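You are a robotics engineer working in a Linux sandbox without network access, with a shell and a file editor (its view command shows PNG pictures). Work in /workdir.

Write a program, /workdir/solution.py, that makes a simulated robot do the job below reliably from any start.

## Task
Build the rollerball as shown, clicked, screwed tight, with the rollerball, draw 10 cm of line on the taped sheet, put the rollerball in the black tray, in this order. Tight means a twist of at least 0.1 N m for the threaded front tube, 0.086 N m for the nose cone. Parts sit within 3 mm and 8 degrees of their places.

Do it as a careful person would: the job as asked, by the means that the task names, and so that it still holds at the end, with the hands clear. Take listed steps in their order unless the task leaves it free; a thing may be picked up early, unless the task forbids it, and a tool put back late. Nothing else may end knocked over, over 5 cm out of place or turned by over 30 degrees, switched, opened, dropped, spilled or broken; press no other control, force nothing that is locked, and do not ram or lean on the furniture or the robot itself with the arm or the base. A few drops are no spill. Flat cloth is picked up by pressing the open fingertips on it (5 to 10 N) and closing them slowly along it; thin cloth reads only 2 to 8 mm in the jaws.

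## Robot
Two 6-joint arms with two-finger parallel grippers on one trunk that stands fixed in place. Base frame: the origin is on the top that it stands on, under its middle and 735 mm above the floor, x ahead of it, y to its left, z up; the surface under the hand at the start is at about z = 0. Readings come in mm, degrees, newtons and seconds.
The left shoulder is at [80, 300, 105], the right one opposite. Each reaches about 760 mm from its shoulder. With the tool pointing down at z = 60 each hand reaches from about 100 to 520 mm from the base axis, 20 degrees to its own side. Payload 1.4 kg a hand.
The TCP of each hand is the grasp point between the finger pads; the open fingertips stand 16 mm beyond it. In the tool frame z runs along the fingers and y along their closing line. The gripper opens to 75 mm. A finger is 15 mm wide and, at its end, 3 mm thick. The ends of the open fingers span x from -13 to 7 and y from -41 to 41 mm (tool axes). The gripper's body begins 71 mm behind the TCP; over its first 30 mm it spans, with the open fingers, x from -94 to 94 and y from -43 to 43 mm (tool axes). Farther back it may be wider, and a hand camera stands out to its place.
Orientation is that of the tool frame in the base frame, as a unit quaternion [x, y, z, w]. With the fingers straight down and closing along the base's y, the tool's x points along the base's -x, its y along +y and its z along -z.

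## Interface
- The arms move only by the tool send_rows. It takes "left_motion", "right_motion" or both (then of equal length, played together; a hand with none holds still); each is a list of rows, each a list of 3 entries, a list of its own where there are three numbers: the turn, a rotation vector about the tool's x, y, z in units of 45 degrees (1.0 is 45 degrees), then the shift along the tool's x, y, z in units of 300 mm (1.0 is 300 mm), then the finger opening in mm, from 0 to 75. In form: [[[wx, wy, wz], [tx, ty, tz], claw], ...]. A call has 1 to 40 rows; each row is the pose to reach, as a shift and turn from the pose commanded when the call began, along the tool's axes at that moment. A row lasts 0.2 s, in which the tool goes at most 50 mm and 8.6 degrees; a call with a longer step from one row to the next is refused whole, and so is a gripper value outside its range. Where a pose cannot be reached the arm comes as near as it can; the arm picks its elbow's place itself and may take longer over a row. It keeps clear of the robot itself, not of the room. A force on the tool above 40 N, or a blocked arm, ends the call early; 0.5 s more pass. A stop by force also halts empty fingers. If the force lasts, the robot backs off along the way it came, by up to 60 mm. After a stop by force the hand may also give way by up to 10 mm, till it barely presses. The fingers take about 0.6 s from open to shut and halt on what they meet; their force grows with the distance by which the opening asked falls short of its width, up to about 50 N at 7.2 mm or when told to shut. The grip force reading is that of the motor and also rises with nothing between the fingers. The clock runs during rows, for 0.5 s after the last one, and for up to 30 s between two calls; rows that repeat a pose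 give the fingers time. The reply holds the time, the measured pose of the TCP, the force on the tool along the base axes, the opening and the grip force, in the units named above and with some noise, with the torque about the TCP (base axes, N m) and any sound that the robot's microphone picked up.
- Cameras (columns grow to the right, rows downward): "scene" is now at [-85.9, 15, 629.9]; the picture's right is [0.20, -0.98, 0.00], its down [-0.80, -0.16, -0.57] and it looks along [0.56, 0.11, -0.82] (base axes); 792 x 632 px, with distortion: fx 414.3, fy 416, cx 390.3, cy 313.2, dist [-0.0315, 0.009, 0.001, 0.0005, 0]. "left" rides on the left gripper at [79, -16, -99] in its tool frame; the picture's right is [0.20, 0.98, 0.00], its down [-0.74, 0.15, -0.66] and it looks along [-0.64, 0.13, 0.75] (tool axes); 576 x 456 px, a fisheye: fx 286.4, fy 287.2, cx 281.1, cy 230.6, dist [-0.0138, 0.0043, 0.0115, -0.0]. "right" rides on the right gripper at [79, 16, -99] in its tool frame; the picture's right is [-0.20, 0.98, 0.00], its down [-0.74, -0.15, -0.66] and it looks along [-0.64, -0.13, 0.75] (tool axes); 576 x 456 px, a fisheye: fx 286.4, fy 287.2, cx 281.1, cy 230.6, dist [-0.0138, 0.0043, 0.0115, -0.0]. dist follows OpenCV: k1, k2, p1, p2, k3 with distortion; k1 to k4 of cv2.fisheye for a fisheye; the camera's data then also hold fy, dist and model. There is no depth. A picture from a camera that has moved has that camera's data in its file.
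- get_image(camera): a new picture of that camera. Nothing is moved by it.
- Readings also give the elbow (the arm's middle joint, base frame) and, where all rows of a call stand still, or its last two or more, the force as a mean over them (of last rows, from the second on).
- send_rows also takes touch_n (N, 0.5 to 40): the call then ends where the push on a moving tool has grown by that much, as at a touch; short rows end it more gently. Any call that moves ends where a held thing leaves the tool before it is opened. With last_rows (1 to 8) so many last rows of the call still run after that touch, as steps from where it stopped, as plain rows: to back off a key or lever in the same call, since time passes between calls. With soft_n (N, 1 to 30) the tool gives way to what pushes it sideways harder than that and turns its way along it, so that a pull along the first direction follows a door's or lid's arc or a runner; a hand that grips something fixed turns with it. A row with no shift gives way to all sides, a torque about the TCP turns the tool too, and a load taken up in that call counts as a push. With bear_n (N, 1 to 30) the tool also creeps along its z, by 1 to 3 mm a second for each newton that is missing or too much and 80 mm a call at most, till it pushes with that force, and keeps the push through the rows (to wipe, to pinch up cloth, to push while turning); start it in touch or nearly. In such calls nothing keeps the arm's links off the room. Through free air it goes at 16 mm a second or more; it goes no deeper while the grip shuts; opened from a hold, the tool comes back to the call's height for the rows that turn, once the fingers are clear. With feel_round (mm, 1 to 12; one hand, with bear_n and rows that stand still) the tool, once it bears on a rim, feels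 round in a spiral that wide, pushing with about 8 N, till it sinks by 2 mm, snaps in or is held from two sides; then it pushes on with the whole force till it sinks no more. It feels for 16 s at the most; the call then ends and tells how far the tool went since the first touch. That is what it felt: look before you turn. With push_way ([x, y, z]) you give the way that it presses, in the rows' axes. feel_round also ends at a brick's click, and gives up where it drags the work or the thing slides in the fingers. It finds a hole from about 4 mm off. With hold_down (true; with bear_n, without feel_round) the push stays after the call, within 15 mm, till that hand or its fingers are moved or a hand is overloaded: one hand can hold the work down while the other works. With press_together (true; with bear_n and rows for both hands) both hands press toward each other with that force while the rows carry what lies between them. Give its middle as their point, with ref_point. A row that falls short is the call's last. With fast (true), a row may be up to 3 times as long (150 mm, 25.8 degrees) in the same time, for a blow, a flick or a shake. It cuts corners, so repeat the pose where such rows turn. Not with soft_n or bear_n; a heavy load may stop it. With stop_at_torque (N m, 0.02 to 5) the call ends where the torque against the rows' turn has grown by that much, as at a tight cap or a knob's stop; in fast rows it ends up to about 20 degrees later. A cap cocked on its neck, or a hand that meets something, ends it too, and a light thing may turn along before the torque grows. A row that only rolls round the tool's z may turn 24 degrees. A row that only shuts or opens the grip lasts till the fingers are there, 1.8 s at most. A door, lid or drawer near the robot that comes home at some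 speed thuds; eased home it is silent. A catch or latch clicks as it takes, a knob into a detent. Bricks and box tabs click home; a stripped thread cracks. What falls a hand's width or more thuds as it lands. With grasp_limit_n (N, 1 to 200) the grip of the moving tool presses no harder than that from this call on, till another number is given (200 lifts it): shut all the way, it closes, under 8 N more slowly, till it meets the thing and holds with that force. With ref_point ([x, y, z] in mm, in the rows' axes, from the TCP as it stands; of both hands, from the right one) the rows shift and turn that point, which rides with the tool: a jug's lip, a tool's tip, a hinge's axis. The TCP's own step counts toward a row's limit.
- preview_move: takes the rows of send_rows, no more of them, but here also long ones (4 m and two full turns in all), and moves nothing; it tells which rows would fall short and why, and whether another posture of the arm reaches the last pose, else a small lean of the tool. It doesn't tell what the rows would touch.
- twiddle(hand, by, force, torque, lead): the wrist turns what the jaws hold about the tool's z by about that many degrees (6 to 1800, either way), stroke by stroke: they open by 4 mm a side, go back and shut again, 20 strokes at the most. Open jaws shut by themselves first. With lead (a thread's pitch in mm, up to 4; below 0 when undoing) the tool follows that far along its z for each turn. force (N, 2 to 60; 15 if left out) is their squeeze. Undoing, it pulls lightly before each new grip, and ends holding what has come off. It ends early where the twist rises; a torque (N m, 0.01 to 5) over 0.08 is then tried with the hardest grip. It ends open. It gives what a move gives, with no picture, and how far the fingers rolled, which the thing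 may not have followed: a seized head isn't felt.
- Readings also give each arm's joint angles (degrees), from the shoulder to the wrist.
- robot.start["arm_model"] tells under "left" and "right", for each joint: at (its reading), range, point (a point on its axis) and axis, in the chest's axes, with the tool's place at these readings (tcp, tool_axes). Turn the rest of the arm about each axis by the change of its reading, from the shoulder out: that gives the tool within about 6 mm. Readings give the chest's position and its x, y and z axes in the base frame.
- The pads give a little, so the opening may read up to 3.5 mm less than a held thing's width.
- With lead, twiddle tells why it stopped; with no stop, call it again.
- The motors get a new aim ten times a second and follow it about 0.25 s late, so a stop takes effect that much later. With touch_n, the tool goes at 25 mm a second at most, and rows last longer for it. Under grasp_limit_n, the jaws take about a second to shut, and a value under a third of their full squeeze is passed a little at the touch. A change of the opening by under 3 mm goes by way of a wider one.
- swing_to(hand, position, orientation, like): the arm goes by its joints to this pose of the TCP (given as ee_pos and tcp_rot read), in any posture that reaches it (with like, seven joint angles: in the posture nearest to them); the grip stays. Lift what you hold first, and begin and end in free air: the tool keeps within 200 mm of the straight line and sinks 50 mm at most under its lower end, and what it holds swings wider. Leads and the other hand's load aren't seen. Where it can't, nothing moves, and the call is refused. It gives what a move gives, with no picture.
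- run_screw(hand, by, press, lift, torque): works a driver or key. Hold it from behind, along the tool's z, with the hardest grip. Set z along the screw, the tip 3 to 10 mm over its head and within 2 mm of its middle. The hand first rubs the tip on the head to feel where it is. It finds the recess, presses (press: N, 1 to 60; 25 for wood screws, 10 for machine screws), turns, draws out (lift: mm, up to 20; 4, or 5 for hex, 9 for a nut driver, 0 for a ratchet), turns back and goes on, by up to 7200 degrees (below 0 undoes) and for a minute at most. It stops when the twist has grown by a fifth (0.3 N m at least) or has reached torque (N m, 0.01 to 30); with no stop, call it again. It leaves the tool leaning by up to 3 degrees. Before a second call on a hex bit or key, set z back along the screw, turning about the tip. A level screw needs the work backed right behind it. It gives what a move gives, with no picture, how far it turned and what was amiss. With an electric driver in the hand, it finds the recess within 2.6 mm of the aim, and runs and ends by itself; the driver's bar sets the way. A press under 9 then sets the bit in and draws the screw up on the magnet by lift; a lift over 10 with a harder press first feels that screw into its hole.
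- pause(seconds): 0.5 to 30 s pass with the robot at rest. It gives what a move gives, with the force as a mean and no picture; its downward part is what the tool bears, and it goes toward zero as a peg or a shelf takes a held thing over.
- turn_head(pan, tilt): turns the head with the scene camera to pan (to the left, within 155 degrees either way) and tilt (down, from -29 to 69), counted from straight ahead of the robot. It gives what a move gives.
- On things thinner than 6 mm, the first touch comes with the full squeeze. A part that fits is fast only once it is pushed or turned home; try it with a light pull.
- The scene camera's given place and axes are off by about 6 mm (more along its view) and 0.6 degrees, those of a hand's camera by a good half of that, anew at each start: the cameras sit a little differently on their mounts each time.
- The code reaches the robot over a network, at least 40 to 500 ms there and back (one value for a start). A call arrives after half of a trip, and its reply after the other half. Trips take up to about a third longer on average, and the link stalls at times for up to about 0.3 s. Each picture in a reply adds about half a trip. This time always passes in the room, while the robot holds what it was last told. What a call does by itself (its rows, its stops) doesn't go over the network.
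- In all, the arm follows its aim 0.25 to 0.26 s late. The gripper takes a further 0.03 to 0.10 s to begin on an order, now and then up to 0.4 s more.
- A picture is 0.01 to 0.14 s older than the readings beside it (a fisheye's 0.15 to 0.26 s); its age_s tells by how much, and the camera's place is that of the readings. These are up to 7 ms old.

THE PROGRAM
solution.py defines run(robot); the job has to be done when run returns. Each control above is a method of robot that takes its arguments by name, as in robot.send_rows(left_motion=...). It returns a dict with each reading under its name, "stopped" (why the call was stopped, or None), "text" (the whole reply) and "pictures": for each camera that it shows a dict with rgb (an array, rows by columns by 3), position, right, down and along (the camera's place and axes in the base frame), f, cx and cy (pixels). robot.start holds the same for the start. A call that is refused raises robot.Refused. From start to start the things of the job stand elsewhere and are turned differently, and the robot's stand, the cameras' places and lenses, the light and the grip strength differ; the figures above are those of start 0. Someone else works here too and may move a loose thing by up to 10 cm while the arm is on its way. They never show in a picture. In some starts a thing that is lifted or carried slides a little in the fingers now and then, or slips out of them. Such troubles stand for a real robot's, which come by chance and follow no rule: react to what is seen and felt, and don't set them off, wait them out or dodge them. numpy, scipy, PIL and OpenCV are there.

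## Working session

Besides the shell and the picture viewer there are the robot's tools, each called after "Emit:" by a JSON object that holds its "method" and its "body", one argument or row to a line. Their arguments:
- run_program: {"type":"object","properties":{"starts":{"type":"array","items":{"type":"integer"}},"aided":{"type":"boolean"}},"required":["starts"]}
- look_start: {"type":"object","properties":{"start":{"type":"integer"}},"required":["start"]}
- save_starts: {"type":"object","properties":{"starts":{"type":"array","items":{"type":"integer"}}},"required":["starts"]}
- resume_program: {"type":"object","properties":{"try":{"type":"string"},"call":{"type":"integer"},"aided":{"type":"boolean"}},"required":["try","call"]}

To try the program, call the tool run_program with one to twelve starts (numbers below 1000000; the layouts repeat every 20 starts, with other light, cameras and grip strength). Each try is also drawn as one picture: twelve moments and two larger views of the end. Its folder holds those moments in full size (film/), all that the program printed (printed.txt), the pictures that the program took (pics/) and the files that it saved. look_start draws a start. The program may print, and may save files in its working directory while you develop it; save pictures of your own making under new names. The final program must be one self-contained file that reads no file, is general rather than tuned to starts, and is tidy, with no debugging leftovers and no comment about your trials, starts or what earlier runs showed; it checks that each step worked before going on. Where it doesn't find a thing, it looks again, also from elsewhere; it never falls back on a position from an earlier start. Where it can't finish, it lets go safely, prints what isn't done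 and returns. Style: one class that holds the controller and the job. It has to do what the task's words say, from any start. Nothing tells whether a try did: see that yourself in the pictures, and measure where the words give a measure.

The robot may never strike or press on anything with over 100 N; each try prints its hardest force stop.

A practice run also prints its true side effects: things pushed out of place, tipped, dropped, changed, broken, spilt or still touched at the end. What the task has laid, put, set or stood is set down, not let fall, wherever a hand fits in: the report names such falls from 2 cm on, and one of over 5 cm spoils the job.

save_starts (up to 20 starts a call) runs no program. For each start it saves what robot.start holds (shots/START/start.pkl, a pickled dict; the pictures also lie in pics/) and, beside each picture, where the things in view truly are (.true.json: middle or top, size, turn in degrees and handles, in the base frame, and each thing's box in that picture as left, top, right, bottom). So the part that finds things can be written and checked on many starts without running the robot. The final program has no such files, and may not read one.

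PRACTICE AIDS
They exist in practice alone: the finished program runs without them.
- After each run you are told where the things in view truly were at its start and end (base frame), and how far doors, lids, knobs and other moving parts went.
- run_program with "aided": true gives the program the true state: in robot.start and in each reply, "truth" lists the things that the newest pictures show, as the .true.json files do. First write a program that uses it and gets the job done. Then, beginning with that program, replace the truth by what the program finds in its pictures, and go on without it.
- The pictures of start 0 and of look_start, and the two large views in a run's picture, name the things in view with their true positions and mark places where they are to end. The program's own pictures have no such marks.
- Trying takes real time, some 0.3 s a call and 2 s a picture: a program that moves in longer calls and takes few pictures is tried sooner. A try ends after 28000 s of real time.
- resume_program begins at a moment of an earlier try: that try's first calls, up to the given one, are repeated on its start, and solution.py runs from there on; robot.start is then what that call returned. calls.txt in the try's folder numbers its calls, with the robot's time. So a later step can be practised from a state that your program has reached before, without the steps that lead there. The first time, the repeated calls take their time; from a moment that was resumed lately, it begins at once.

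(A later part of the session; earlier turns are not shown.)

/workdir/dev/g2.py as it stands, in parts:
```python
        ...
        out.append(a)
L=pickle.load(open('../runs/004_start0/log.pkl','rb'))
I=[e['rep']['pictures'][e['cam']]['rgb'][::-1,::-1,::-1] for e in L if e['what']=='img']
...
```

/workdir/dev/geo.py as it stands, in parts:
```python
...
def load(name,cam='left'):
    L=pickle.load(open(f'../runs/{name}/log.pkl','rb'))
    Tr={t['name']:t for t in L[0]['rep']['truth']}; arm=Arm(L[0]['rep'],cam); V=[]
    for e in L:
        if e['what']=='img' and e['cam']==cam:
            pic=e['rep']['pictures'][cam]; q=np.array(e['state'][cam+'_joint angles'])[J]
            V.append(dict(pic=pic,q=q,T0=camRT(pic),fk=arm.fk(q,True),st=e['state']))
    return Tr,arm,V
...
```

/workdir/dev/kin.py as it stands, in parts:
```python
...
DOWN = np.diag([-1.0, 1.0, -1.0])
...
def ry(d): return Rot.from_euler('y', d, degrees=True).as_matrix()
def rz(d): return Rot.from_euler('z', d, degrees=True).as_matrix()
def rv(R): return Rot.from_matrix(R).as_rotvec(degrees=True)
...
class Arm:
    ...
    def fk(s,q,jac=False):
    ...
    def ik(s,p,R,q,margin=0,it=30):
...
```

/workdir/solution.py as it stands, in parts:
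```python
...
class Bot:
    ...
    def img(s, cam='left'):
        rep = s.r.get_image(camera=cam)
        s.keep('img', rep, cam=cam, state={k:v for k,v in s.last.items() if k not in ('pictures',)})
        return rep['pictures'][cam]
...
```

```bash
cd /workdir/dev; cat > lab.py <<'EOF'
import numpy as np, cv2, pickle, time, os, sys
sys.path.insert(0,'/workdir/dev')
from kin import *
CAL={17:([0.64,-1.14,0.15,-0.73,0.19,-1.74],[0.29,0.14,0.36]),0:([-1.85,1.12,-1.36,1.22,-1.49,0.44],[-0.03,0.59,-0.09])}
class Lab:
    def __init__(s, robot, n):
        s.r=robot; s.log=[]; s.last=robot.start
        st=pickle.load(open(f'/workdir/runs/005_start{n}/log.pkl','rb'))[0]['rep']
        s.T0={t['name']:t for t in st['truth']}
        s.arm={h:Arm(st,h) for h in ('left','right')}
        s.dq={'left':np.array(CAL[n][0]),'right':np.zeros(6)}; s.gr={'left':np.array(CAL[n][1]),'right':np.zeros(3)}
        if 'left_ee_pos' not in s.last: s.last=robot.pause(seconds=0.5)
        s.gap={h:min(75.0,s.last[h+'_finger_gap']) for h in ('left','right')}
        s.keep('start',robot.start)
    def keep(s,what,rep,**kw):
        if 'left_ee_pos' in rep: s.last=rep
        s.log.append(dict(what=what,rep=rep,**kw)); return rep
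    def save(s): pickle.dump(s.log,open('log.pkl','wb'))
    def q(s,h='left'): return np.array(s.last[h+'_joint angles'])[J]
    def read(s,h='left'): return np.array(s.last[h+'_ee_pos'],float),Rot.from_quat(s.last[h+'_tcp_rot']).as_matrix()
    def corr(s,q,h):
        pp,R,Jk,A,P=s.arm[h].fk(q,True); dq=s.dq[h].copy(); com=pp-R[:,2]*110
        for j,jj in enumerate((1,2,3)): dq[jj]+=s.gr[h][j]*(np.cross(com-P[jj],[0,0,-1])@A[jj])/100
        p1,R1=s.arm[h].fk(q+dq); return p1-pp,R1@R.T
    def true(s,h='left'):
        p,R=s.read(h); dp,dR=s.corr(s.q(h),h); return p+dp,dR@R
    def toread(s,p,R,h):
        q=s.q(h); pr,Rr=p,R
        for i in range(3):
            q,e=s.arm[h].ik(pr,Rr,q); dp,dR=s.corr(q,h); pr,Rr=p-dp,dR.T@R
        return pr,Rr,e
    def rel(s,dp,dR=None,h='left',gap=None,step=30,astep=6,hold=0,dither=0,**kw):
        p,R=s.read(h)
        if gap is not None: s.gap[h]=gap
        t=R.T@np.asarray(dp,float); w=np.zeros(3) if dR is None else R.T@rv(dR)
        n=int(max(1,np.ceil(np.linalg.norm(t)/step),np.ceil(np.linalg.norm(w)/astep)))
        rows=[[(w*k/n/45).tolist(),(t*k/n/300).tolist(),float(s.gap[h])] for k in range(1,n+1)]
        rows+=[rows[-1]]*hold
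        return s.keep('rows',s.r.send_rows(**{h+'_motion':rows},**kw),dp=dp,kw=kw)
    def go(s,p,R,h='left',n=1,tol=0.5,**kw):
        p=np.array(p,float)
        for i in range(n):
            pr,Rr,e=s.toread(p,R,h)
            if e>2: print('unreachable',p,e)
            p0,R0=s.read(h)
            if i and np.linalg.norm(pr-p0)<tol: break
            rep=s.rel(pr-p0,Rr@R0.T,h,**kw)
        return s.last
    def call(s,name,**kw): return s.keep(name,getattr(s.r,name)(**kw),kw=kw)
    def img(s,cam='left',tag=None,names=()):
        rep=s.r.get_image(camera=cam)
        s.keep('img',rep,cam=cam,tag=tag,state={k:v for k,v in s.last.items() if k!='pictures'})
        T={t['name']:t for t in rep.get('truth',[])}
        for n in names:
            for k,t in T.items():
                if n in k: print('   T',k,t.get('centre'),'tilt',t.get('tilt'),'yaw',t.get('yaw'),t.get('foot_top_z'))
        s.T=T
        return rep['pictures'][cam]
    def extra(s):
        return [l for l in s.last['text'].split('\n') if not l.startswith(('time','left_','right_','chest','head','left joints','right joints'))]
    def show(s,tag='',h='left'):
        l=s.last; p,R=s.true(h)
        print(tag,'t',l['time'],p.round(1),rv(R@DOWN.T).round(1),'F',l[h+'_contact_force'],'M',l[h+'_moment'],'gap',l[h+'_finger_gap'],l[h+'_gripper_force'],s.extra() or '')
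def az(p): return np.degrees(np.arctan2(p[1]-300,p[0]-60))
def Rt(p,t,dy=0): return rz(az(p)+dy)@ry(-t)@DOWN
B=np.array([270,160.,0])
def P(b,n):
    bd=b.T0['pen parts board']; G=dict(red=(-66,-26),white=(-22,-26),cone=(22,-26),brass=(66,-26),tube=(-22,26),sleeve=(22,26),refill=(-66,26))
    return np.r_[bd['centre'][:2],0]+rz(bd['yaw'])@np.r_[G[n],0]
Z=np.array([0,0,1.])
EOF
cat > x1.py <<'EOF'
def run(robot):
    b=Lab(robot,17)
    b.go([340,-250,200], ry(-35)@DOWN, h='right')
    b.go([300,-100,220], rz(60)@ry(-50)@DOWN, h='right')
    b.go([240,-10,170], rz(80)@ry(-65)@DOWN, h='right')
    p=P(b,'refill'); R=Rt(p,15)
    b.go([330,330,190],R,gap=30); b.go(p+Z*165,R); b.go(p+Z*95,R,n=4); b.show('at')
    b.img()
    b.rel([0,0,0],gap=0,hold=2,grasp_limit_n=20); b.show('grip'); b.img(names=['refill'])
    b.go(p+Z*125,R,step=10); b.show('up'); b.img(names=['refill'])
    b.go(p+Z*195,R); R=Rt(B,15); b.go(B+Z*195,R,n=4); b.show('over'); b.img(names=['refill']); b.img('right',names=['refill'])
    b.rel([0,0,-30],touch_n=6); b.show('in');b.img(names=['refill']); b.img('right',names=['refill'])
    b.rel([0,0,-70],touch_n=6); b.show('in2');b.img(names=['refill']); b.img('right',names=['refill'])
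    b.save()
EOF
cat > mk.sh <<'EOF'
#!/bin/bash
cat /workdir/dev/lab.py /workdir/dev/$1 > /workdir/solution.py
EOF
chmod +x mk.sh; ./mk.sh x1.py
cat > mos.py <<'EOF'
import sys,pickle,numpy as np,cv2,glob
run=sys.argv[1]; d=glob.glob(f'/workdir/runs/{run}*')[0]
L=[e for e in pickle.load(open(d+'/log.pkl','rb')) if e['what']=='img']
idx=eval(sys.argv[2]) if len(sys.argv)>2 else range(len(L)); w=int(sys.argv[3]) if len(sys.argv)>3 else 130; k=float(sys.argv[4]) if len(sys.argv)>4 else 1.5
ims=[]
for i in idx:
    e=L[i]; im=e['rep']['pictures'][e['cam']]['rgb'][...,::-1]
    if e['cam']!='scene':
        cy=190 if e['cam']=='left' else 200
        im=im[max(0,cy-w):max(0,cy-w)+2*w,281-w:281+w][::-1,::-1]
    else: im=cv2.resize(im,(2*w,2*w))
    im=(255*(im/255.)**0.75).astype(np.uint8)
    im=cv2.resize(im,None,fx=k,fy=k,interpolation=cv2.INTER_CUBIC); cv2.putText(im,f"{i} {e.get('tag') or ''}",(4,16),0,0.5,(0,255,255),1); ims.append(im)
n=max(1,int(1600//ims[0].shape[1]))
while len(ims)%n and len(ims)>n: ims.append(ims[0]*0)
cv2.imwrite('/workdir/v/a.png',np.vstack([np.hstack(ims[i:i+n]) for i in range(0,len(ims),n)]))
EOF
```

```text
(no output)
```

Emit:
{"method": "run_program", "body": {
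  "starts": [17],
  "aided": true
}}

```text
start 17: the program ran to its end; ended at 34 s after 27 calls; force stops 0; side effects: gp refill is still touched; picture: runs/007_start17/film.png
truly, at the start (base frame, mm): brass balance weight middle [296.0, 263.0, 36.0], turned -88.0 degrees; red band middle [292.0, 395.0, 29.0], turned -88.0 degrees; black grip sleeve middle [347.0, 309.0, 39.0], turned -88.0 degrees; white ring middle [294.0, 351.0, 29.0], turned -88.0 degrees; ink refill middle [344.0, 397.0, 68.0], turned -88.0 degrees; threaded front tube middle [346.0, 353.0, 52.0], turned -88.0 degrees; nose cone middle [295.0, 307.0, 39.0], turned -88.0 degrees; rollerball middle [270.0, 160.0, 54.0], turned -90.0 degrees; taped sheet middle [290.0, 25.0, 0.0], its own corners [[202.0, 87.0, 0.0], [202.0, -37.0, 0.0], [378.0, -37.0, 0.0], [378.0, 87.0, 0.0]], 100% lying open; tray top [425.0, 72.0, 4.0], turned -83.0 degrees; square water flask middle [420.0, -330.0, 31.0], turned -90.0 degrees; flask cap middle [420.0, -260.0, 8.0], turned -90.0 degrees; pen parts board middle [320.0, 330.0, 18.0], turned -88.0 degrees; mixing dish middle [420.0, -410.0, 9.0], turned -90.0 degrees; paint caddy middle [275.0, -340.0, 14.0], turned -90.0 degrees; medium blue brush middle [323.0, -152.0, 18.0], turned -90.0 degrees
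truly, at the end (base frame, mm): brass balance weight middle [297.0, 264.0, 36.0], turned -88.0 degrees; red band middle [292.0, 396.0, 29.0], turned -88.0 degrees; black grip sleeve middle [347.0, 309.0, 39.0], turned -88.0 degrees; white ring middle [293.0, 352.0, 29.0], turned -88.0 degrees; ink refill middle [270.0, 160.0, 101.0], turned -140.0 degrees; threaded front tube middle [345.0, 353.0, 52.0], turned -88.0 degrees; nose cone middle [295.0, 308.0, 39.0], turned -88.0 degrees; rollerball middle [270.0, 160.0, 54.0], turned -90.0 degrees; taped sheet middle [290.0, 25.0, 0.0], its own corners [[202.0, 87.0, 0.0], [202.0, -37.0, 0.0], [378.0, -37.0, 0.0], [378.0, 87.0, 0.0]], 100% lying open; tray top [425.0, 72.0, 4.0], turned -83.0 degrees; thick black brush middle [323.0, -80.0, 19.0], turned -90.0 degrees; thin red brush middle [323.0, -116.0, 17.0], turned -90.0 degrees; brush rest middle [303.0, -115.0, 9.0], turned -90.0 degrees; medium blue brush middle [323.0, -152.0, 18.0], turned -90.0 degrees; pen parts board middle [320.0, 330.0, 18.0], turned -88.0 degrees; black tray middle [425.0, 72.0, 8.0], turned -83.0 degrees
at t 14.2 [344.1 396.8  95.2] [  2.5 -14.9  18.7] F [1.6, 0.4, 1.0] M [0.01, 0.0, 0.0] gap 30.0 0.1 
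grip t 18.0 [343.5 396.6  95.1] [  2.2 -14.6  18.4] F [-0.2, -1.6, -0.2] M [-0.02, -0.05, -0.02] gap 5.1 19.1 
   T ink refill [344.0, 398.0, 68.0] tilt 1 yaw -88.0 [5.0, 130.0]
up t 19.8 [343.9 396.8 123.7] [  2.4 -14.7  18.8] F [-3.1, -1.5, -2.1] M [-0.03, -0.05, 0.03] gap 5.1 19.2 
   T ink refill [344.0, 399.0, 96.0] tilt 1 yaw -88.0 [34.0, 159.0]
over t 27.0 [269.9 160.4 195.4] [ -4.4 -14.6 -33.6] F [3.5, -0.9, 2.3] M [0.02, 0.05, -0.03] gap 5.1 19.6 
   T ink refill [272.0, 159.0, 167.0] tilt 0 yaw -140.0 [104.0, 229.0]
   T ink refill [272.0, 159.0, 167.0] tilt 0 yaw -140.0 [104.0, 229.0]
in t 29.6 [269.6 160.7 165.5] [ -4.4 -14.3 -33.6] F [1.9, 0.2, 1.3] M [0.03, 0.03, 0.01] gap 5.1 19.2 
   T ink refill [271.0, 160.0, 137.0] tilt 0 yaw -140.0 [75.0, 200.0]
   T ink refill [271.0, 160.0, 137.0] tilt 0 yaw -140.0 [75.0, 200.0]
in2 t 33.0 [268.1 160.7 128.9] [ -4.5 -14.4 -33.6] F [-1.1, 0.3, 0.4] M [0.03, 0.02, -0.01] gap 5.1 19.4 ['heard: snap', "stopped in row 2 (left hand): the force on the tool changed by as much as was asked; the commanded pose now lies on the row's line, as far along as the tool got"]
   T ink refill [270.0, 160.0, 101.0] tilt 0 yaw -140.0 [38.0, 163.0]
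   T ink refill [270.0, 160.0, 101.0] tilt 0 yaw -140.0 [38.0, 163.0]
```

```bash
cd /workdir/dev; python3 mos.py 007 ; cat ../runs/007_start17/calls.txt | tail -4
```

```text
24 30.3 s get_image
25 33.0 s send_rows
26 33.3 s get_image
27 33.6 s get_image
```

View /workdir/v/a.png

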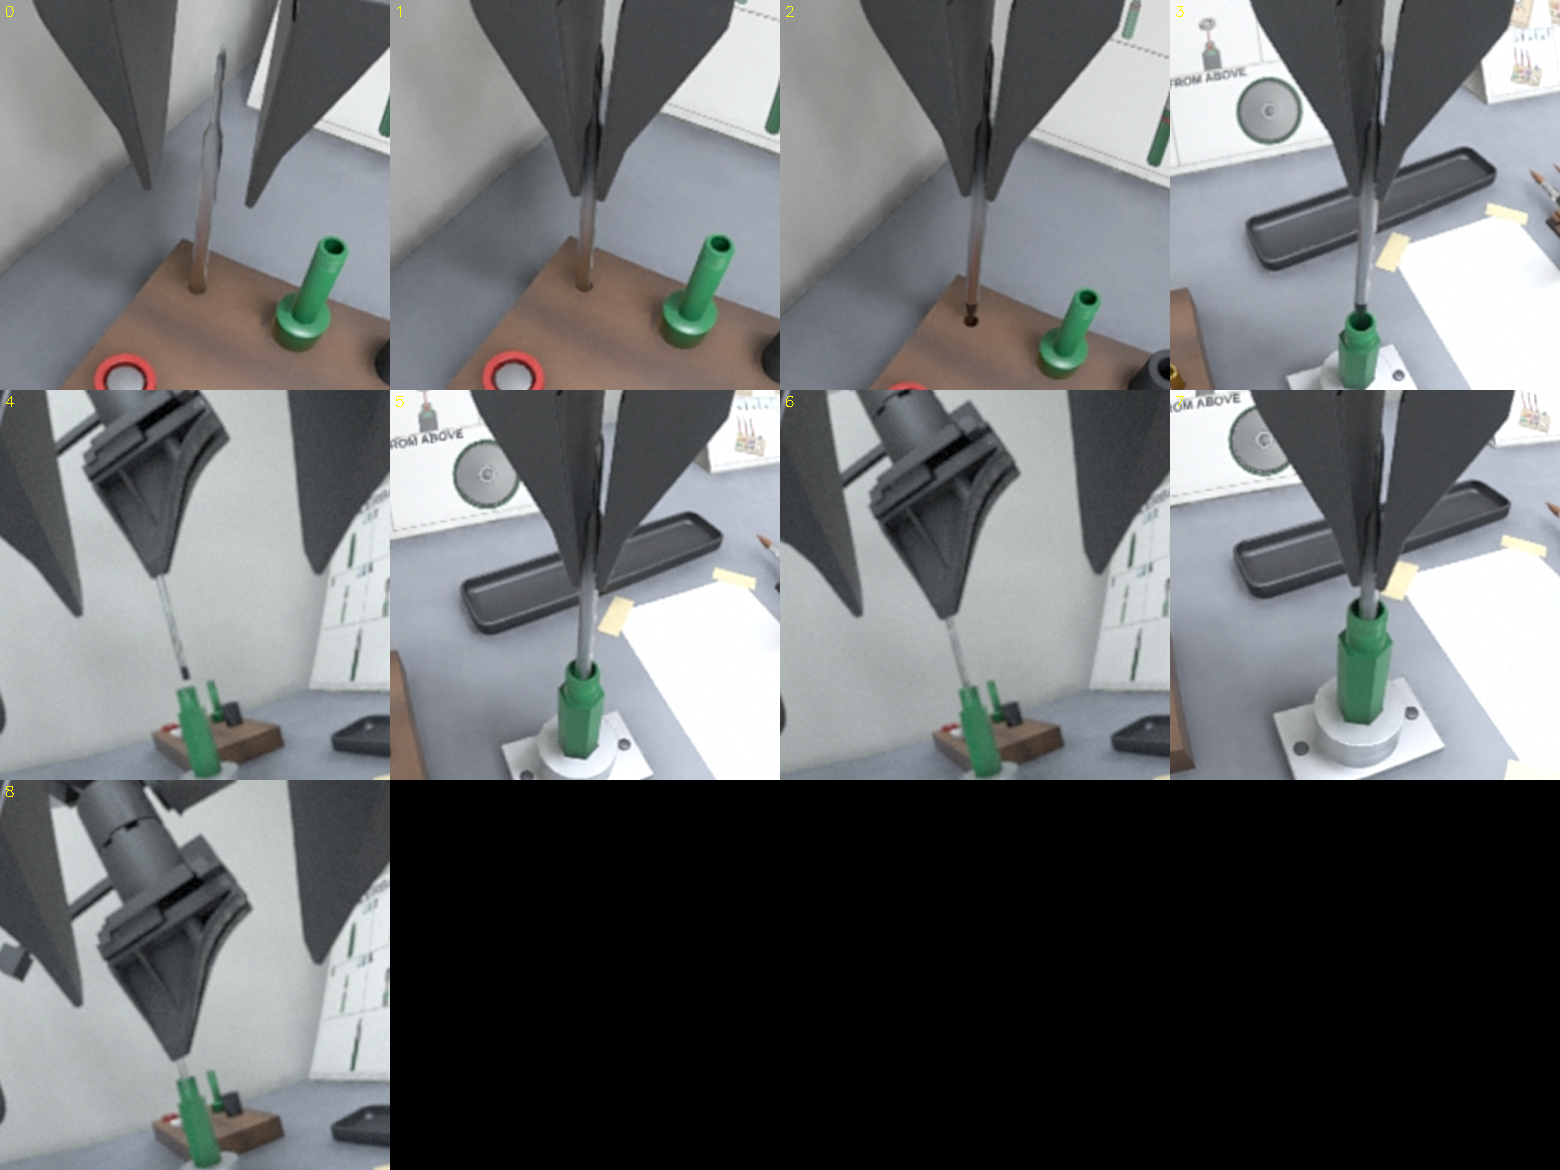

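```bash
cd /workdir/dev; cat >> lab.py <<'EOF'
def pick(b,n,z,t=10,gap=32,force=20,nm=None):
    p=P(b,n); R=Rt(p,t)
    b.go([*((p[:2]+B[:2])/2),195],R,gap=gap); b.go(p+Z*110,R); b.go(p+Z*(z+15),R,n=2); b.go(p+Z*z,R,n=4); b.show('at '+n)
    b.img(tag='at')
    b.rel([0,0,0],gap=0,hold=2,grasp_limit_n=force); b.show('grip')
    b.rel([0,0,30],step=10); b.show('up'); b.img(tag='up',names=[nm or n])
    return p
def over(b,z,t=10,nm=None,d=(0,0)):
    p,R=b.true(); b.go([p[0],p[1],150],R); R=Rt(B,t); b.go(B+Z*z+[0,60,0],R); b.go(B+Z*z+[*d,0],R,n=4); b.show('over'); b.img(tag='over',names=[nm]); b.img('right',tag='over')
EOF
cat > x2.py <<'EOF'
def run(robot):
    b=Lab(robot,17)
    b.rel([0,0,0],gap=25,hold=2); b.img(names=['refill']); b.rel([0,0,65]); b.img('right',names=['refill'])
    pick(b,'brass',54)
    over(b,198,nm='brass')
    b.rel([0,0,-25],touch_n=6); b.show('in');b.img(names=['brass']); b.img('right')
    b.rel([0,0,-70],touch_n=6); b.show('in2');b.img(names=['brass']); b.img('right')
    b.save()
EOF
./mk.sh x2.py
```

```text
(no output)
```

Emit:
{"method": "resume_program", "body": {
  "try": "runs/007_start17",
  "call": 25,
  "aided": true
}}

```text
start 17: the program ran to its end; ended at 66 s after 30 calls; force stops 0; side effects: gp weight is still touched; picture: runs/008_start17/film.png
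truly, at the start (base frame, mm): brass balance weight middle [296.0, 263.0, 36.0], turned -88.0 degrees; red band middle [292.0, 395.0, 29.0], turned -88.0 degrees; black grip sleeve middle [347.0, 309.0, 39.0], turned -88.0 degrees; white ring middle [294.0, 351.0, 29.0], turned -88.0 degrees; ink refill middle [344.0, 397.0, 68.0], turned -88.0 degrees; threaded front tube middle [346.0, 353.0, 52.0], turned -88.0 degrees; nose cone middle [295.0, 307.0, 39.0], turned -88.0 degrees; rollerball middle [270.0, 160.0, 54.0], turned -90.0 degrees; taped sheet middle [290.0, 25.0, 0.0], its own corners [[202.0, 87.0, 0.0], [202.0, -37.0, 0.0], [378.0, -37.0, 0.0], [378.0, 87.0, 0.0]], 100% lying open; tray top [425.0, 72.0, 4.0], turned -83.0 degrees; square water flask middle [420.0, -330.0, 31.0], turned -90.0 degrees; flask cap middle [420.0, -260.0, 8.0], turned -90.0 degrees; pen parts board middle [320.0, 330.0, 18.0], turned -88.0 degrees; mixing dish middle [420.0, -410.0, 9.0], turned -90.0 degrees; paint caddy middle [275.0, -340.0, 14.0], turned -90.0 degrees; medium blue brush middle [323.0, -152.0, 18.0], turned -90.0 degrees
truly, at the end (base frame, mm): brass balance weight middle [270.0, 161.0, 98.0], turned -113.0 degrees; red band middle [292.0, 395.0, 29.0], turned -88.0 degrees; black grip sleeve middle [347.0, 309.0, 39.0], turned -88.0 degrees; white ring middle [293.0, 352.0, 29.0], turned -88.0 degrees; ink refill middle [270.0, 161.0, 101.0], turned -140.0 degrees; threaded front tube middle [345.0, 353.0, 52.0], turned -88.0 degrees; nose cone middle [295.0, 308.0, 39.0], turned -88.0 degrees; rollerball middle [270.0, 160.0, 54.0], turned -90.0 degrees; taped sheet middle [290.0, 25.0, 0.0], its own corners [[202.0, 87.0, 0.0], [202.0,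 -37.0, 0.0], [378.0, -37.0, 0.0], [378.0, 87.0, 0.0]], 100% lying open; tray top [425.0, 72.0, 4.0], turned -83.0 degrees; thick black brush middle [323.0, -80.0, 19.0], turned -90.0 degrees; thin red brush middle [323.0, -116.0, 17.0], turned -90.0 degrees; brush rest middle [303.0, -115.0, 9.0], turned -90.0 degrees; pen parts board middle [320.0, 330.0, 18.0], turned -88.0 degrees; medium blue brush middle [323.0, -152.0, 18.0], turned -90.0 degrees; black tray middle [425.0, 72.0, 8.0], turned -83.0 degrees
   T ink refill [270.0, 160.0, 101.0] tilt 0 yaw -140.0 [38.0, 163.0]
   T ink refill [270.0, 160.0, 101.0] tilt 0 yaw -140.0 [38.0, 163.0]
at brass t 45.9 [297.  262.5  54.4] [-0.9 -9.9 -8.8] F [-2.8, 0.3, -0.6] M [0.02, -0.04, -0.01] gap 32.1 0.0 
grip t 49.1 [296.8 262.6  54.5] [-0.7 -9.9 -8.8] F [0.2, 0.5, 0.0] M [0.02, -0.01, -0.03] gap 8.9 17.3 
up t 50.5 [296.9 261.4  82.9] [-0.7 -9.9 -8.9] F [-1.3, 0.1, -1.3] M [0.0, -0.02, -0.02] gap 8.9 16.5 
   T brass balance weight [297.0, 263.0, 65.0] tilt 1 yaw -88.0 [55.0, 75.0]
over t 58.3 [269.5 159.7 198.4] [ -3.1  -9.7 -33.7] F [3.3, -2.6, 2.1] M [-0.03, -0.01, -0.05] gap 8.9 17.8 
   T brass balance weight [270.0, 159.0, 180.0] tilt 1 yaw -113.0 [169.0, 190.0]
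in t 60.8 [269.1 161.5 172.7] [ -3.   -9.7 -33.6] F [2.3, -2.4, 1.8] M [0.03, 0.05, -0.01] gap 8.9 17.0 
   T brass balance weight [269.0, 161.0, 154.0] tilt 0 yaw -113.0 [144.0, 164.0]
in2 t 65.0 [268.8 161.1 116.1] [ -3.   -9.9 -33.7] F [-1.5, 1.3, -1.2] M [-0.01, 0.03, 0.01] gap 8.9 16.6 ["stopped in row 3 (left hand): the force on the tool changed by as much as was asked; the commanded pose now lies on the row's line, as far along as the tool got"]
   T brass balance weight [270.0, 161.0, 98.0] tilt 0 yaw -113.0 [88.0, 108.0]
```

```bash
cd /workdir/dev; tail -3 ../runs/008_start17/calls.txt; cat > x3.py <<'EOF'
def run(robot):
    b=Lab(robot,17)
    b.rel([0,0,0],gap=25,hold=2); b.show('open'); b.img(names=['brass']); b.rel([0,0,75]); b.img(names=['brass']); b.img('right',names=['brass'])
    pick(b,'red',43.5,gap=40)
    b.rel([0,0,0],hold=1)
    over(b,195,nm='red')
    b.rel([0,0,-70],touch_n=6); b.show('in');b.img(names=['red']); b.img('right')
    b.rel([0,0,-35],touch_n=6); b.show('in2');b.img(names=['red']); b.img('right')
    b.save()
EOF
./mk.sh x3.py
```

```text
53 65.0 s send_rows
54 65.3 s get_image
55 65.7 s get_image
```

Emit:
{"method": "resume_program", "body": {
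  "try": "runs/008_start17",
  "call": 53,
  "aided": true
}}

```text
start 17: the program ran to its end; ended at 100 s after 30 calls; force stops 0; side effects: gp band is still touched; picture: runs/009_start17/film.png
truly, at the start (base frame, mm): brass balance weight middle [296.0, 263.0, 36.0], turned -88.0 degrees; red band middle [292.0, 395.0, 29.0], turned -88.0 degrees; black grip sleeve middle [347.0, 309.0, 39.0], turned -88.0 degrees; white ring middle [294.0, 351.0, 29.0], turned -88.0 degrees; ink refill middle [344.0, 397.0, 68.0], turned -88.0 degrees; threaded front tube middle [346.0, 353.0, 52.0], turned -88.0 degrees; nose cone middle [295.0, 307.0, 39.0], turned -88.0 degrees; rollerball middle [270.0, 160.0, 54.0], turned -90.0 degrees; taped sheet middle [290.0, 25.0, 0.0], its own corners [[202.0, 87.0, 0.0], [202.0, -37.0, 0.0], [378.0, -37.0, 0.0], [378.0, 87.0, 0.0]], 100% lying open; tray top [425.0, 72.0, 4.0], turned -83.0 degrees; square water flask middle [420.0, -330.0, 31.0], turned -90.0 degrees; flask cap middle [420.0, -260.0, 8.0], turned -90.0 degrees; pen parts board middle [320.0, 330.0, 18.0], turned -88.0 degrees; mixing dish middle [420.0, -410.0, 9.0], turned -90.0 degrees; paint caddy middle [275.0, -340.0, 14.0], turned -90.0 degrees; medium blue brush middle [323.0, -152.0, 18.0], turned -90.0 degrees
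truly, at the end (base frame, mm): brass balance weight middle [270.0, 160.0, 88.0], turned -111.0 degrees; red band middle [270.0, 159.0, 87.0], turned -143.0 degrees; black grip sleeve middle [347.0, 309.0, 39.0], turned -88.0 degrees; white ring middle [293.0, 352.0, 29.0], turned -88.0 degrees; ink refill middle [270.0, 160.0, 101.0], turned -140.0 degrees; threaded front tube middle [345.0, 353.0, 52.0], turned -88.0 degrees; nose cone middle [295.0, 308.0, 39.0], turned -88.0 degrees; rollerball middle [270.0, 160.0, 54.0], turned -90.0 degrees; taped sheet middle [290.0, 25.0, 0.0], its own corners [[202.0, 87.0, 0.0], [202.0, -37.0, 0.0], [378.0, -37.0, 0.0], [378.0, 87.0, 0.0]], 100% lying open; tray top [425.0, 72.0, 4.0], turned -83.0 degrees; thick black brush middle [323.0, -80.0, 19.0], turned -90.0 degrees; thin red brush middle [323.0, -116.0, 17.0], turned -90.0 degrees; brush rest middle [303.0, -115.0, 9.0], turned -90.0 degrees; pen parts board middle [320.0, 330.0, 18.0], turned -88.0 degrees; medium blue brush middle [323.0, -152.0, 18.0], turned -90.0 degrees; black tray middle [425.0, 72.0, 8.0], turned -83.0 degrees
open t 66.6 [269.7 162.3 116.2] [ -3.   -9.9 -33.6] F [0.1, -0.4, 1.1] M [0.0, -0.01, -0.01] gap 24.8 0.2 
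   T brass balance weight [270.0, 160.0, 88.0] tilt 2 yaw -111.0 [78.0, 98.0]
   T brass balance weight [270.0, 160.0, 88.0] tilt 2 yaw -111.0 [78.0, 98.0]
   T brass balance weight [270.0, 160.0, 88.0] tilt 2 yaw -111.0 [78.0, 98.0]
at red t 78.0 [291.9 395.2  43.7] [ 1.9 -9.8 22.5] F [-2.4, -0.3, -1.2] M [-0.06, 0.0, 0.0] gap 40.0 0.1 
grip t 81.2 [291.7 395.3  43.7] [ 1.8 -9.7 22.5] F [0.3, 0.1, 0.5] M [0.01, -0.03, -0.06] gap 19.7 16.1 
up t 82.5 [290.9 394.7  72.8] [ 1.8 -9.7 22.5] F [-0.2, -0.5, -1.2] M [0.02, -0.04, 0.0] gap 19.7 16.7 
   T red band [291.0, 396.0, 58.0] tilt 0 yaw -88.0 [55.0, 61.0]
   T thin red brush [323.0, -116.0, 17.0] tilt 90 yaw -90.0 [13.0, 22.0]
over t 92.3 [270.1 160.1 195.2] [ -2.9  -9.7 -33.5] F [1.2, -0.8, 1.2] M [-0.01, 0.0, -0.02] gap 19.7 17.0 
   T red band [272.0, 159.0, 180.0] tilt 1 yaw -143.0 [177.0, 183.0]
   T thin red brush [323.0, -116.0, 17.0] tilt 90 yaw -90.0 [13.0, 22.0]
in t 96.6 [268.5 159.3 124.1] [ -2.9  -9.5 -33.5] F [2.7, -1.5, 1.2] M [0.07, 0.05, 0.02] gap 19.7 16.4 
   T red band [271.0, 159.0, 109.0] tilt 1 yaw -143.0 [106.0, 112.0]
   T thin red brush [323.0, -116.0, 17.0] tilt 90 yaw -90.0 [13.0, 22.0]
in2 t 99.5 [268.6 159.8 100.7] [ -3.   -9.5 -34. ] F [-0.4, 1.6, 0.5] M [0.04, 0.04, 0.01] gap 19.7 16.8 ["stopped in row 2 (left hand): the force on the tool changed by as much as was asked; the commanded pose now lies on the row's line, as far along as the tool got"]
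   T red band [270.0, 159.0, 87.0] tilt 1 yaw -143.0 [83.0, 90.0]
   T thin red brush [323.0, -116.0, 17.0] tilt 90 yaw -90.0 [13.0, 22.0]
```

```bash
cd /workdir/dev; python3 mos.py 009; tail -3 ../runs/009_start17/calls.txt
```

```text
81 99.5 s send_rows
82 99.7 s get_image
83 100.1 s get_image
```

View /workdir/v/a.png

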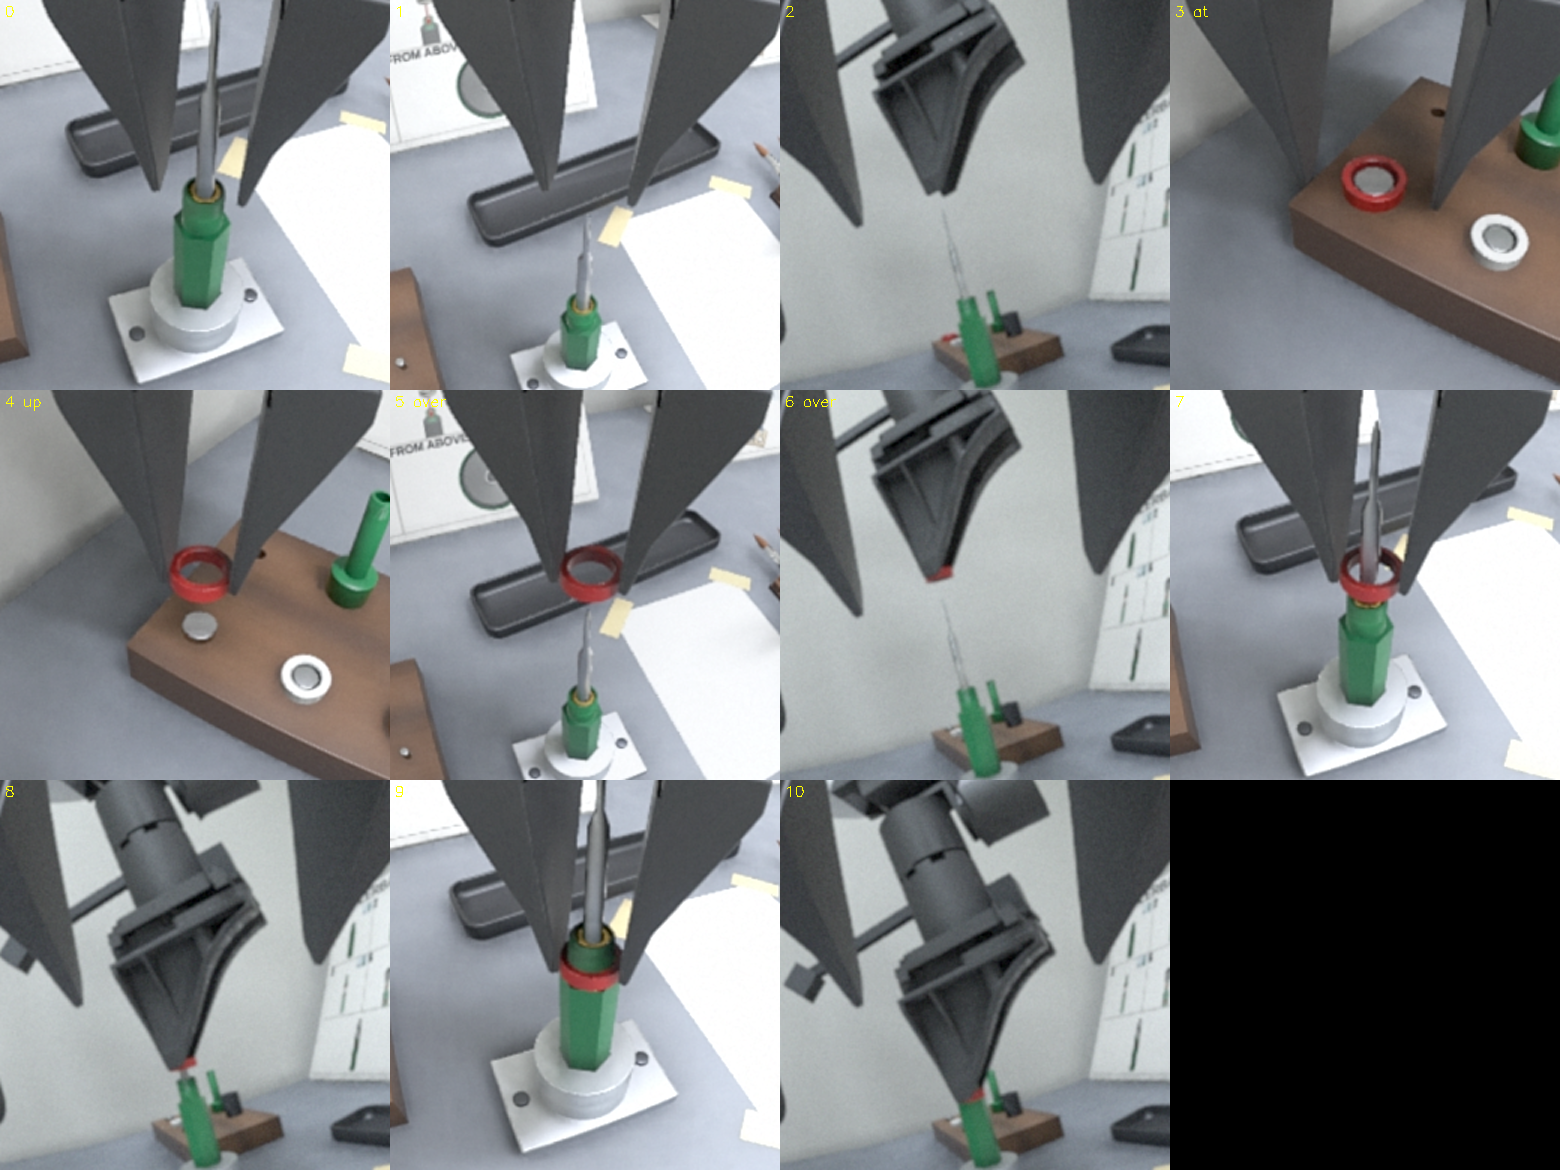

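```bash
cd /workdir/dev; python3 - <<'EOF'
s=open('lab.py').read()
s=s.replace("p=P(b,n); R=Rt(p,t)\n","p=P(b,n); R=Rt(p,t); p=p-(R[:,2]*14-R[:,0]*0)*[1,1,0]\n")
s=s.replace("R=Rt(B,t); b.go(B+Z*z+[0,60,0],R); b.go(B+Z*z+[*d,0],R,n=4)","R=Rt(B,t); b.go(B+Z*z+[0,60,0],R); b.go(B+Z*z+[*d,0]-R[:,2]*14*[1,1,0],R,n=4)")
open('lab.py','w').write(s)
EOF
cat > x4.py <<'EOF'
def run(robot):
    b=Lab(robot,17)
    b.rel([0,0,0],gap=35,hold=2); b.show('open'); b.rel([0,0,90]); b.img(names=['red b'])
    pick(b,'tube',45,gap=40)
    over(b,190,nm='tube')
    b.rel([0,0,-60],touch_n=6); b.show('in');b.img(names=['tube']); b.img('right')
    b.rel([0,0,-35],touch_n=6); b.show('in2');b.img(names=['tube']); b.img('right')
    b.rel([0,0,0],gap=35,hold=2); b.show('open'); b.img(names=['tube'])
    b.go(B+Z*113,Rt(B,0),n=4); b.show('vert'); b.img(names=['tube'])
    b.call('twiddle',hand='left',by=360,lead=2.0,torque=0.12); b.show('tw'); b.img(names=['tube']); b.img('right')
    b.save()
EOF
./mk.sh x4.py
```

```text
(no output)
```

Emit:
{"method": "resume_program", "body": {
  "try": "runs/009_start17",
  "call": 81,
  "aided": true
}}

```text
start 17: the program ran to its end; ended at 171 s after 39 calls; force stops 0; side effects: none; picture: runs/010_start17/film.png
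truly, at the start (base frame, mm): brass balance weight middle [296.0, 263.0, 36.0], turned -88.0 degrees; red band middle [292.0, 395.0, 29.0], turned -88.0 degrees; black grip sleeve middle [347.0, 309.0, 39.0], turned -88.0 degrees; white ring middle [294.0, 351.0, 29.0], turned -88.0 degrees; ink refill middle [344.0, 397.0, 68.0], turned -88.0 degrees; threaded front tube middle [346.0, 353.0, 52.0], turned -88.0 degrees; nose cone middle [295.0, 307.0, 39.0], turned -88.0 degrees; rollerball middle [270.0, 160.0, 54.0], turned -90.0 degrees; taped sheet middle [290.0, 25.0, 0.0], its own corners [[202.0, 87.0, 0.0], [202.0, -37.0, 0.0], [378.0, -37.0, 0.0], [378.0, 87.0, 0.0]], 100% lying open; tray top [425.0, 72.0, 4.0], turned -83.0 degrees; square water flask middle [420.0, -330.0, 31.0], turned -90.0 degrees; flask cap middle [420.0, -260.0, 8.0], turned -90.0 degrees; pen parts board middle [320.0, 330.0, 18.0], turned -88.0 degrees; mixing dish middle [420.0, -410.0, 9.0], turned -90.0 degrees; paint caddy middle [275.0, -340.0, 14.0], turned -90.0 degrees; medium blue brush middle [323.0, -152.0, 18.0], turned -90.0 degrees
truly, at the end (base frame, mm): red band middle [270.0, 160.0, 86.0], turned -147.0 degrees; black grip sleeve middle [347.0, 309.0, 39.0], turned -88.0 degrees; white ring middle [293.0, 352.0, 29.0], turned -88.0 degrees; ink refill middle [270.0, 160.0, 101.0], turned -143.0 degrees; threaded front tube middle [270.0, 160.0, 117.0], turned -131.0 degrees; nose cone middle [295.0, 308.0, 39.0], turned -88.0 degrees; rollerball middle [270.0, 160.0, 54.0], turned -93.0 degrees; taped sheet middle [290.0, 25.0, 0.0], its own corners [[202.0, 87.0, 0.0], [202.0, -37.0, 0.0], [378.0, -37.0, 0.0], [378.0, 87.0, 0.0]], 100% lying open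; tray top [425.0, 72.0, 4.0], turned -83.0 degrees; thick black brush middle [323.0, -80.0, 19.0], turned -90.0 degrees; thin red brush middle [323.0, -116.0, 17.0], turned -90.0 degrees; brush rest middle [303.0, -115.0, 9.0], turned -90.0 degrees; pen parts board middle [320.0, 330.0, 18.0], turned -88.0 degrees; medium blue brush middle [323.0, -152.0, 18.0], turned -90.0 degrees; black tray middle [425.0, 72.0, 8.0], turned -83.0 degrees; flask cap middle [420.0, -260.0, 8.0], turned -90.0 degrees
open t 101.0 [269.4 159.5 100.6] [ -2.9  -9.5 -34.1] F [-0.9, 0.8, 0.6] M [0.0, -0.01, -0.02] gap 34.6 0.2 
   T red band [270.0, 160.0, 86.0] tilt 0 yaw -143.0 [83.0, 89.0]
   T thin red brush [323.0, -116.0, 17.0] tilt 90 yaw -90.0 [13.0, 22.0]
at tube t 112.9 [342.8 352.6  44.7] [  0.7 -10.3  10.5] F [1.3, 0.2, -1.3] M [-0.04, -0.02, 0.01] gap 39.7 0.0 
grip t 116.0 [342.6 352.5  45.1] [  0.7 -10.2  10.6] F [0.0, 0.4, 0.0] M [0.01, -0.01, -0.03] gap 20.0 16.6 
up t 117.4 [342.3 352.1  74.4] [  0.7 -10.1  10.5] F [-3.3, -1.3, -1.6] M [0.01, -0.03, 0.01] gap 20.0 15.8 
   T threaded front tube [345.0, 354.0, 81.0] tilt 1 yaw -88.0 [56.0, 107.0]
over t 125.6 [267.9 161.3 189.7] [ -2.8 -10.  -33.8] F [-1.2, 0.9, -1.9] M [0.01, 0.02, -0.01] gap 20.0 16.2 
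   T threaded front tube [271.0, 159.0, 196.0] tilt 0 yaw -133.0 [170.0, 221.0]
in t 129.6 [268.3 161.6 129.7] [ -2.9  -9.9 -33.7] F [1.7, -1.1, 1.5] M [0.0, -0.01, 0.01] gap 20.0 15.9 
   T threaded front tube [271.0, 159.0, 135.0] tilt 0 yaw -133.0 [110.0, 161.0]
in2 t 132.2 [267.3 160.9 112.5] [ -3.1 -10.2 -33.7] F [0.9, 0.8, 0.9] M [0.02, -0.01, 0.0] gap 20.0 18.7 ["stopped in row 2 (left hand): the force on the tool changed by as much as was asked; the commanded pose now lies on the row's line, as far along as the tool got"]
   T threaded front tube [271.0, 159.0, 119.0] tilt 1 yaw -135.0 [94.0, 145.0]
open t 134.4 [267.3 161.1 112.5] [ -3.  -10.2 -33.7] F [1.5, 0.3, 0.1] M [-0.02, -0.01, -0.03] gap 34.8 0.0 
   T threaded front tube [270.0, 160.0, 118.0] tilt 0 yaw -134.0 [93.0, 144.0]
vert t 138.8 [269.9 160.4 112.7] [ -0.2   0.1 -33.7] F [0.0, -0.6, -0.4] M [-0.02, -0.01, 0.0] gap 34.8 0.0 
   T threaded front tube [270.0, 160.0, 118.0] tilt 0 yaw -134.0 [93.0, 144.0]
tw t 170.5 [272.8 158.4 112.4] [ -0.4   0.2 -33. ] F [0.0, 0.2, 1.1] M [-0.04, 0.02, 0.04] gap 32.1 0.1 ['fingers rolled: 360.0', 'strokes: 4']
   T threaded front tube [270.0, 160.0, 117.0] tilt 0 yaw -131.0 [92.0, 143.0]
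```

```bash
cd /workdir/dev; python3 mos.py 010; tail -12 ../runs/010_start17/calls.txt
```

```text
109 132.4 s get_image
110 132.8 s get_image
111 134.4 s send_rows
112 134.7 s get_image
113 135.9 s send_rows
114 136.9 s send_rows
115 137.8 s send_rows
116 138.8 s send_rows
117 139.1 s get_image
118 170.5 s twiddle
119 170.7 s get_image
120 171.2 s get_image
```

View /workdir/v/a.png

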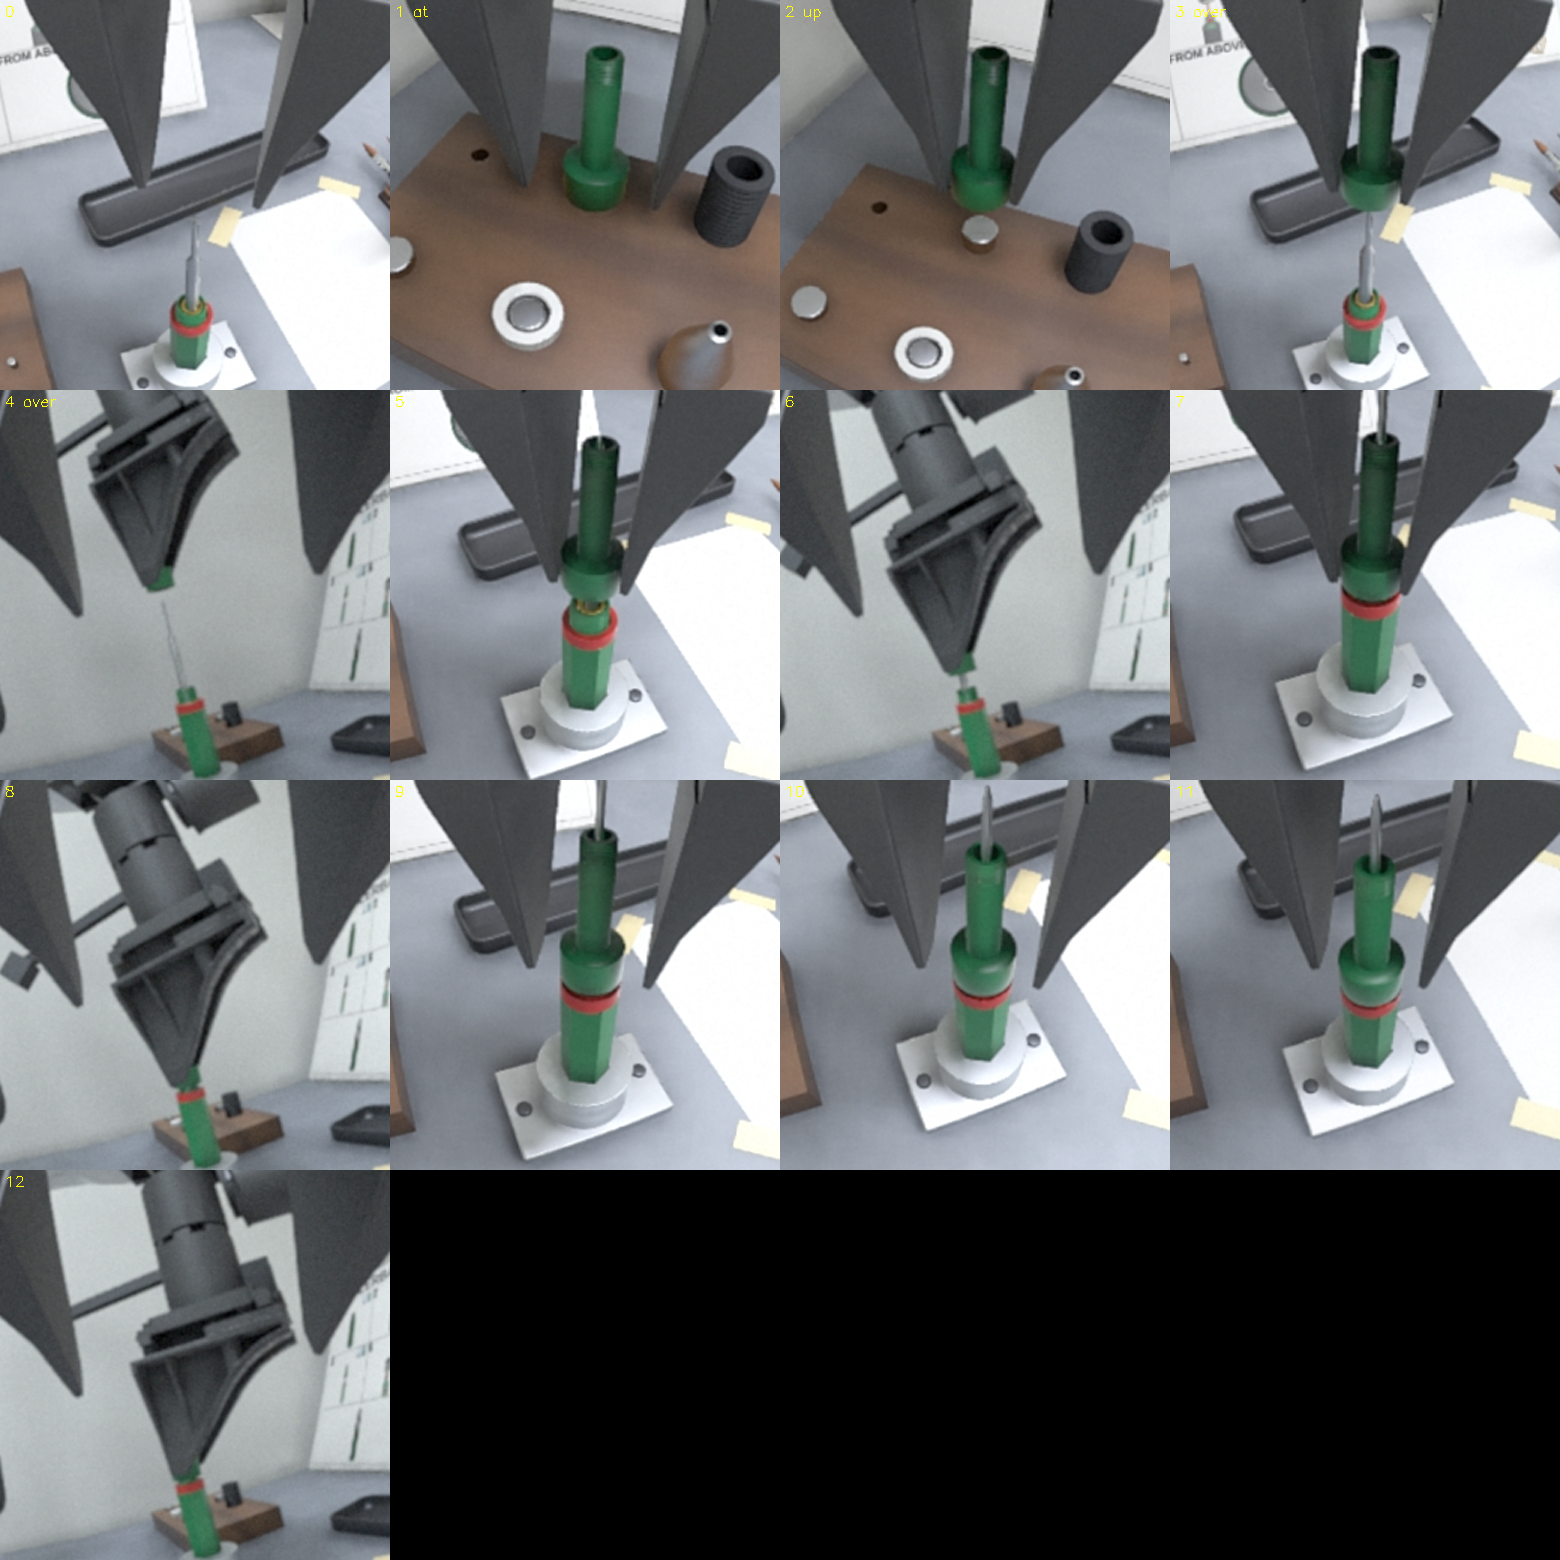

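```bash
cd /workdir/dev; cat > x5.py <<'EOF'
def run(robot):
    b=Lab(robot,17)
    for k in range(5):
        b.go(B+Z*(111-k),Rt(B,0),n=3)
        r=b.call('twiddle',hand='left',by=400,lead=1.0,torque=0.13); b.show('tw'); b.img(names=['tube','roller'])
        if len(b.extra())>2: break
    b.rel([0,0,0],gap=40,hold=1); b.go(B+Z*130,Rt(B,5)); b.go(B+Z*190,Rt(B,10))
    pick(b,'sleeve',55,gap=40)
    over(b,200,nm='sleeve')
    b.rel([0,0,-45],touch_n=6); b.show('in');b.img(names=['sleeve']); b.img('right')
    b.rel([0,0,-35],touch_n=6); b.show('in2');b.img(names=['sleeve']); b.img('right')
    b.save()
EOF
./mk.sh x5.py
```

```text
(no output)
```

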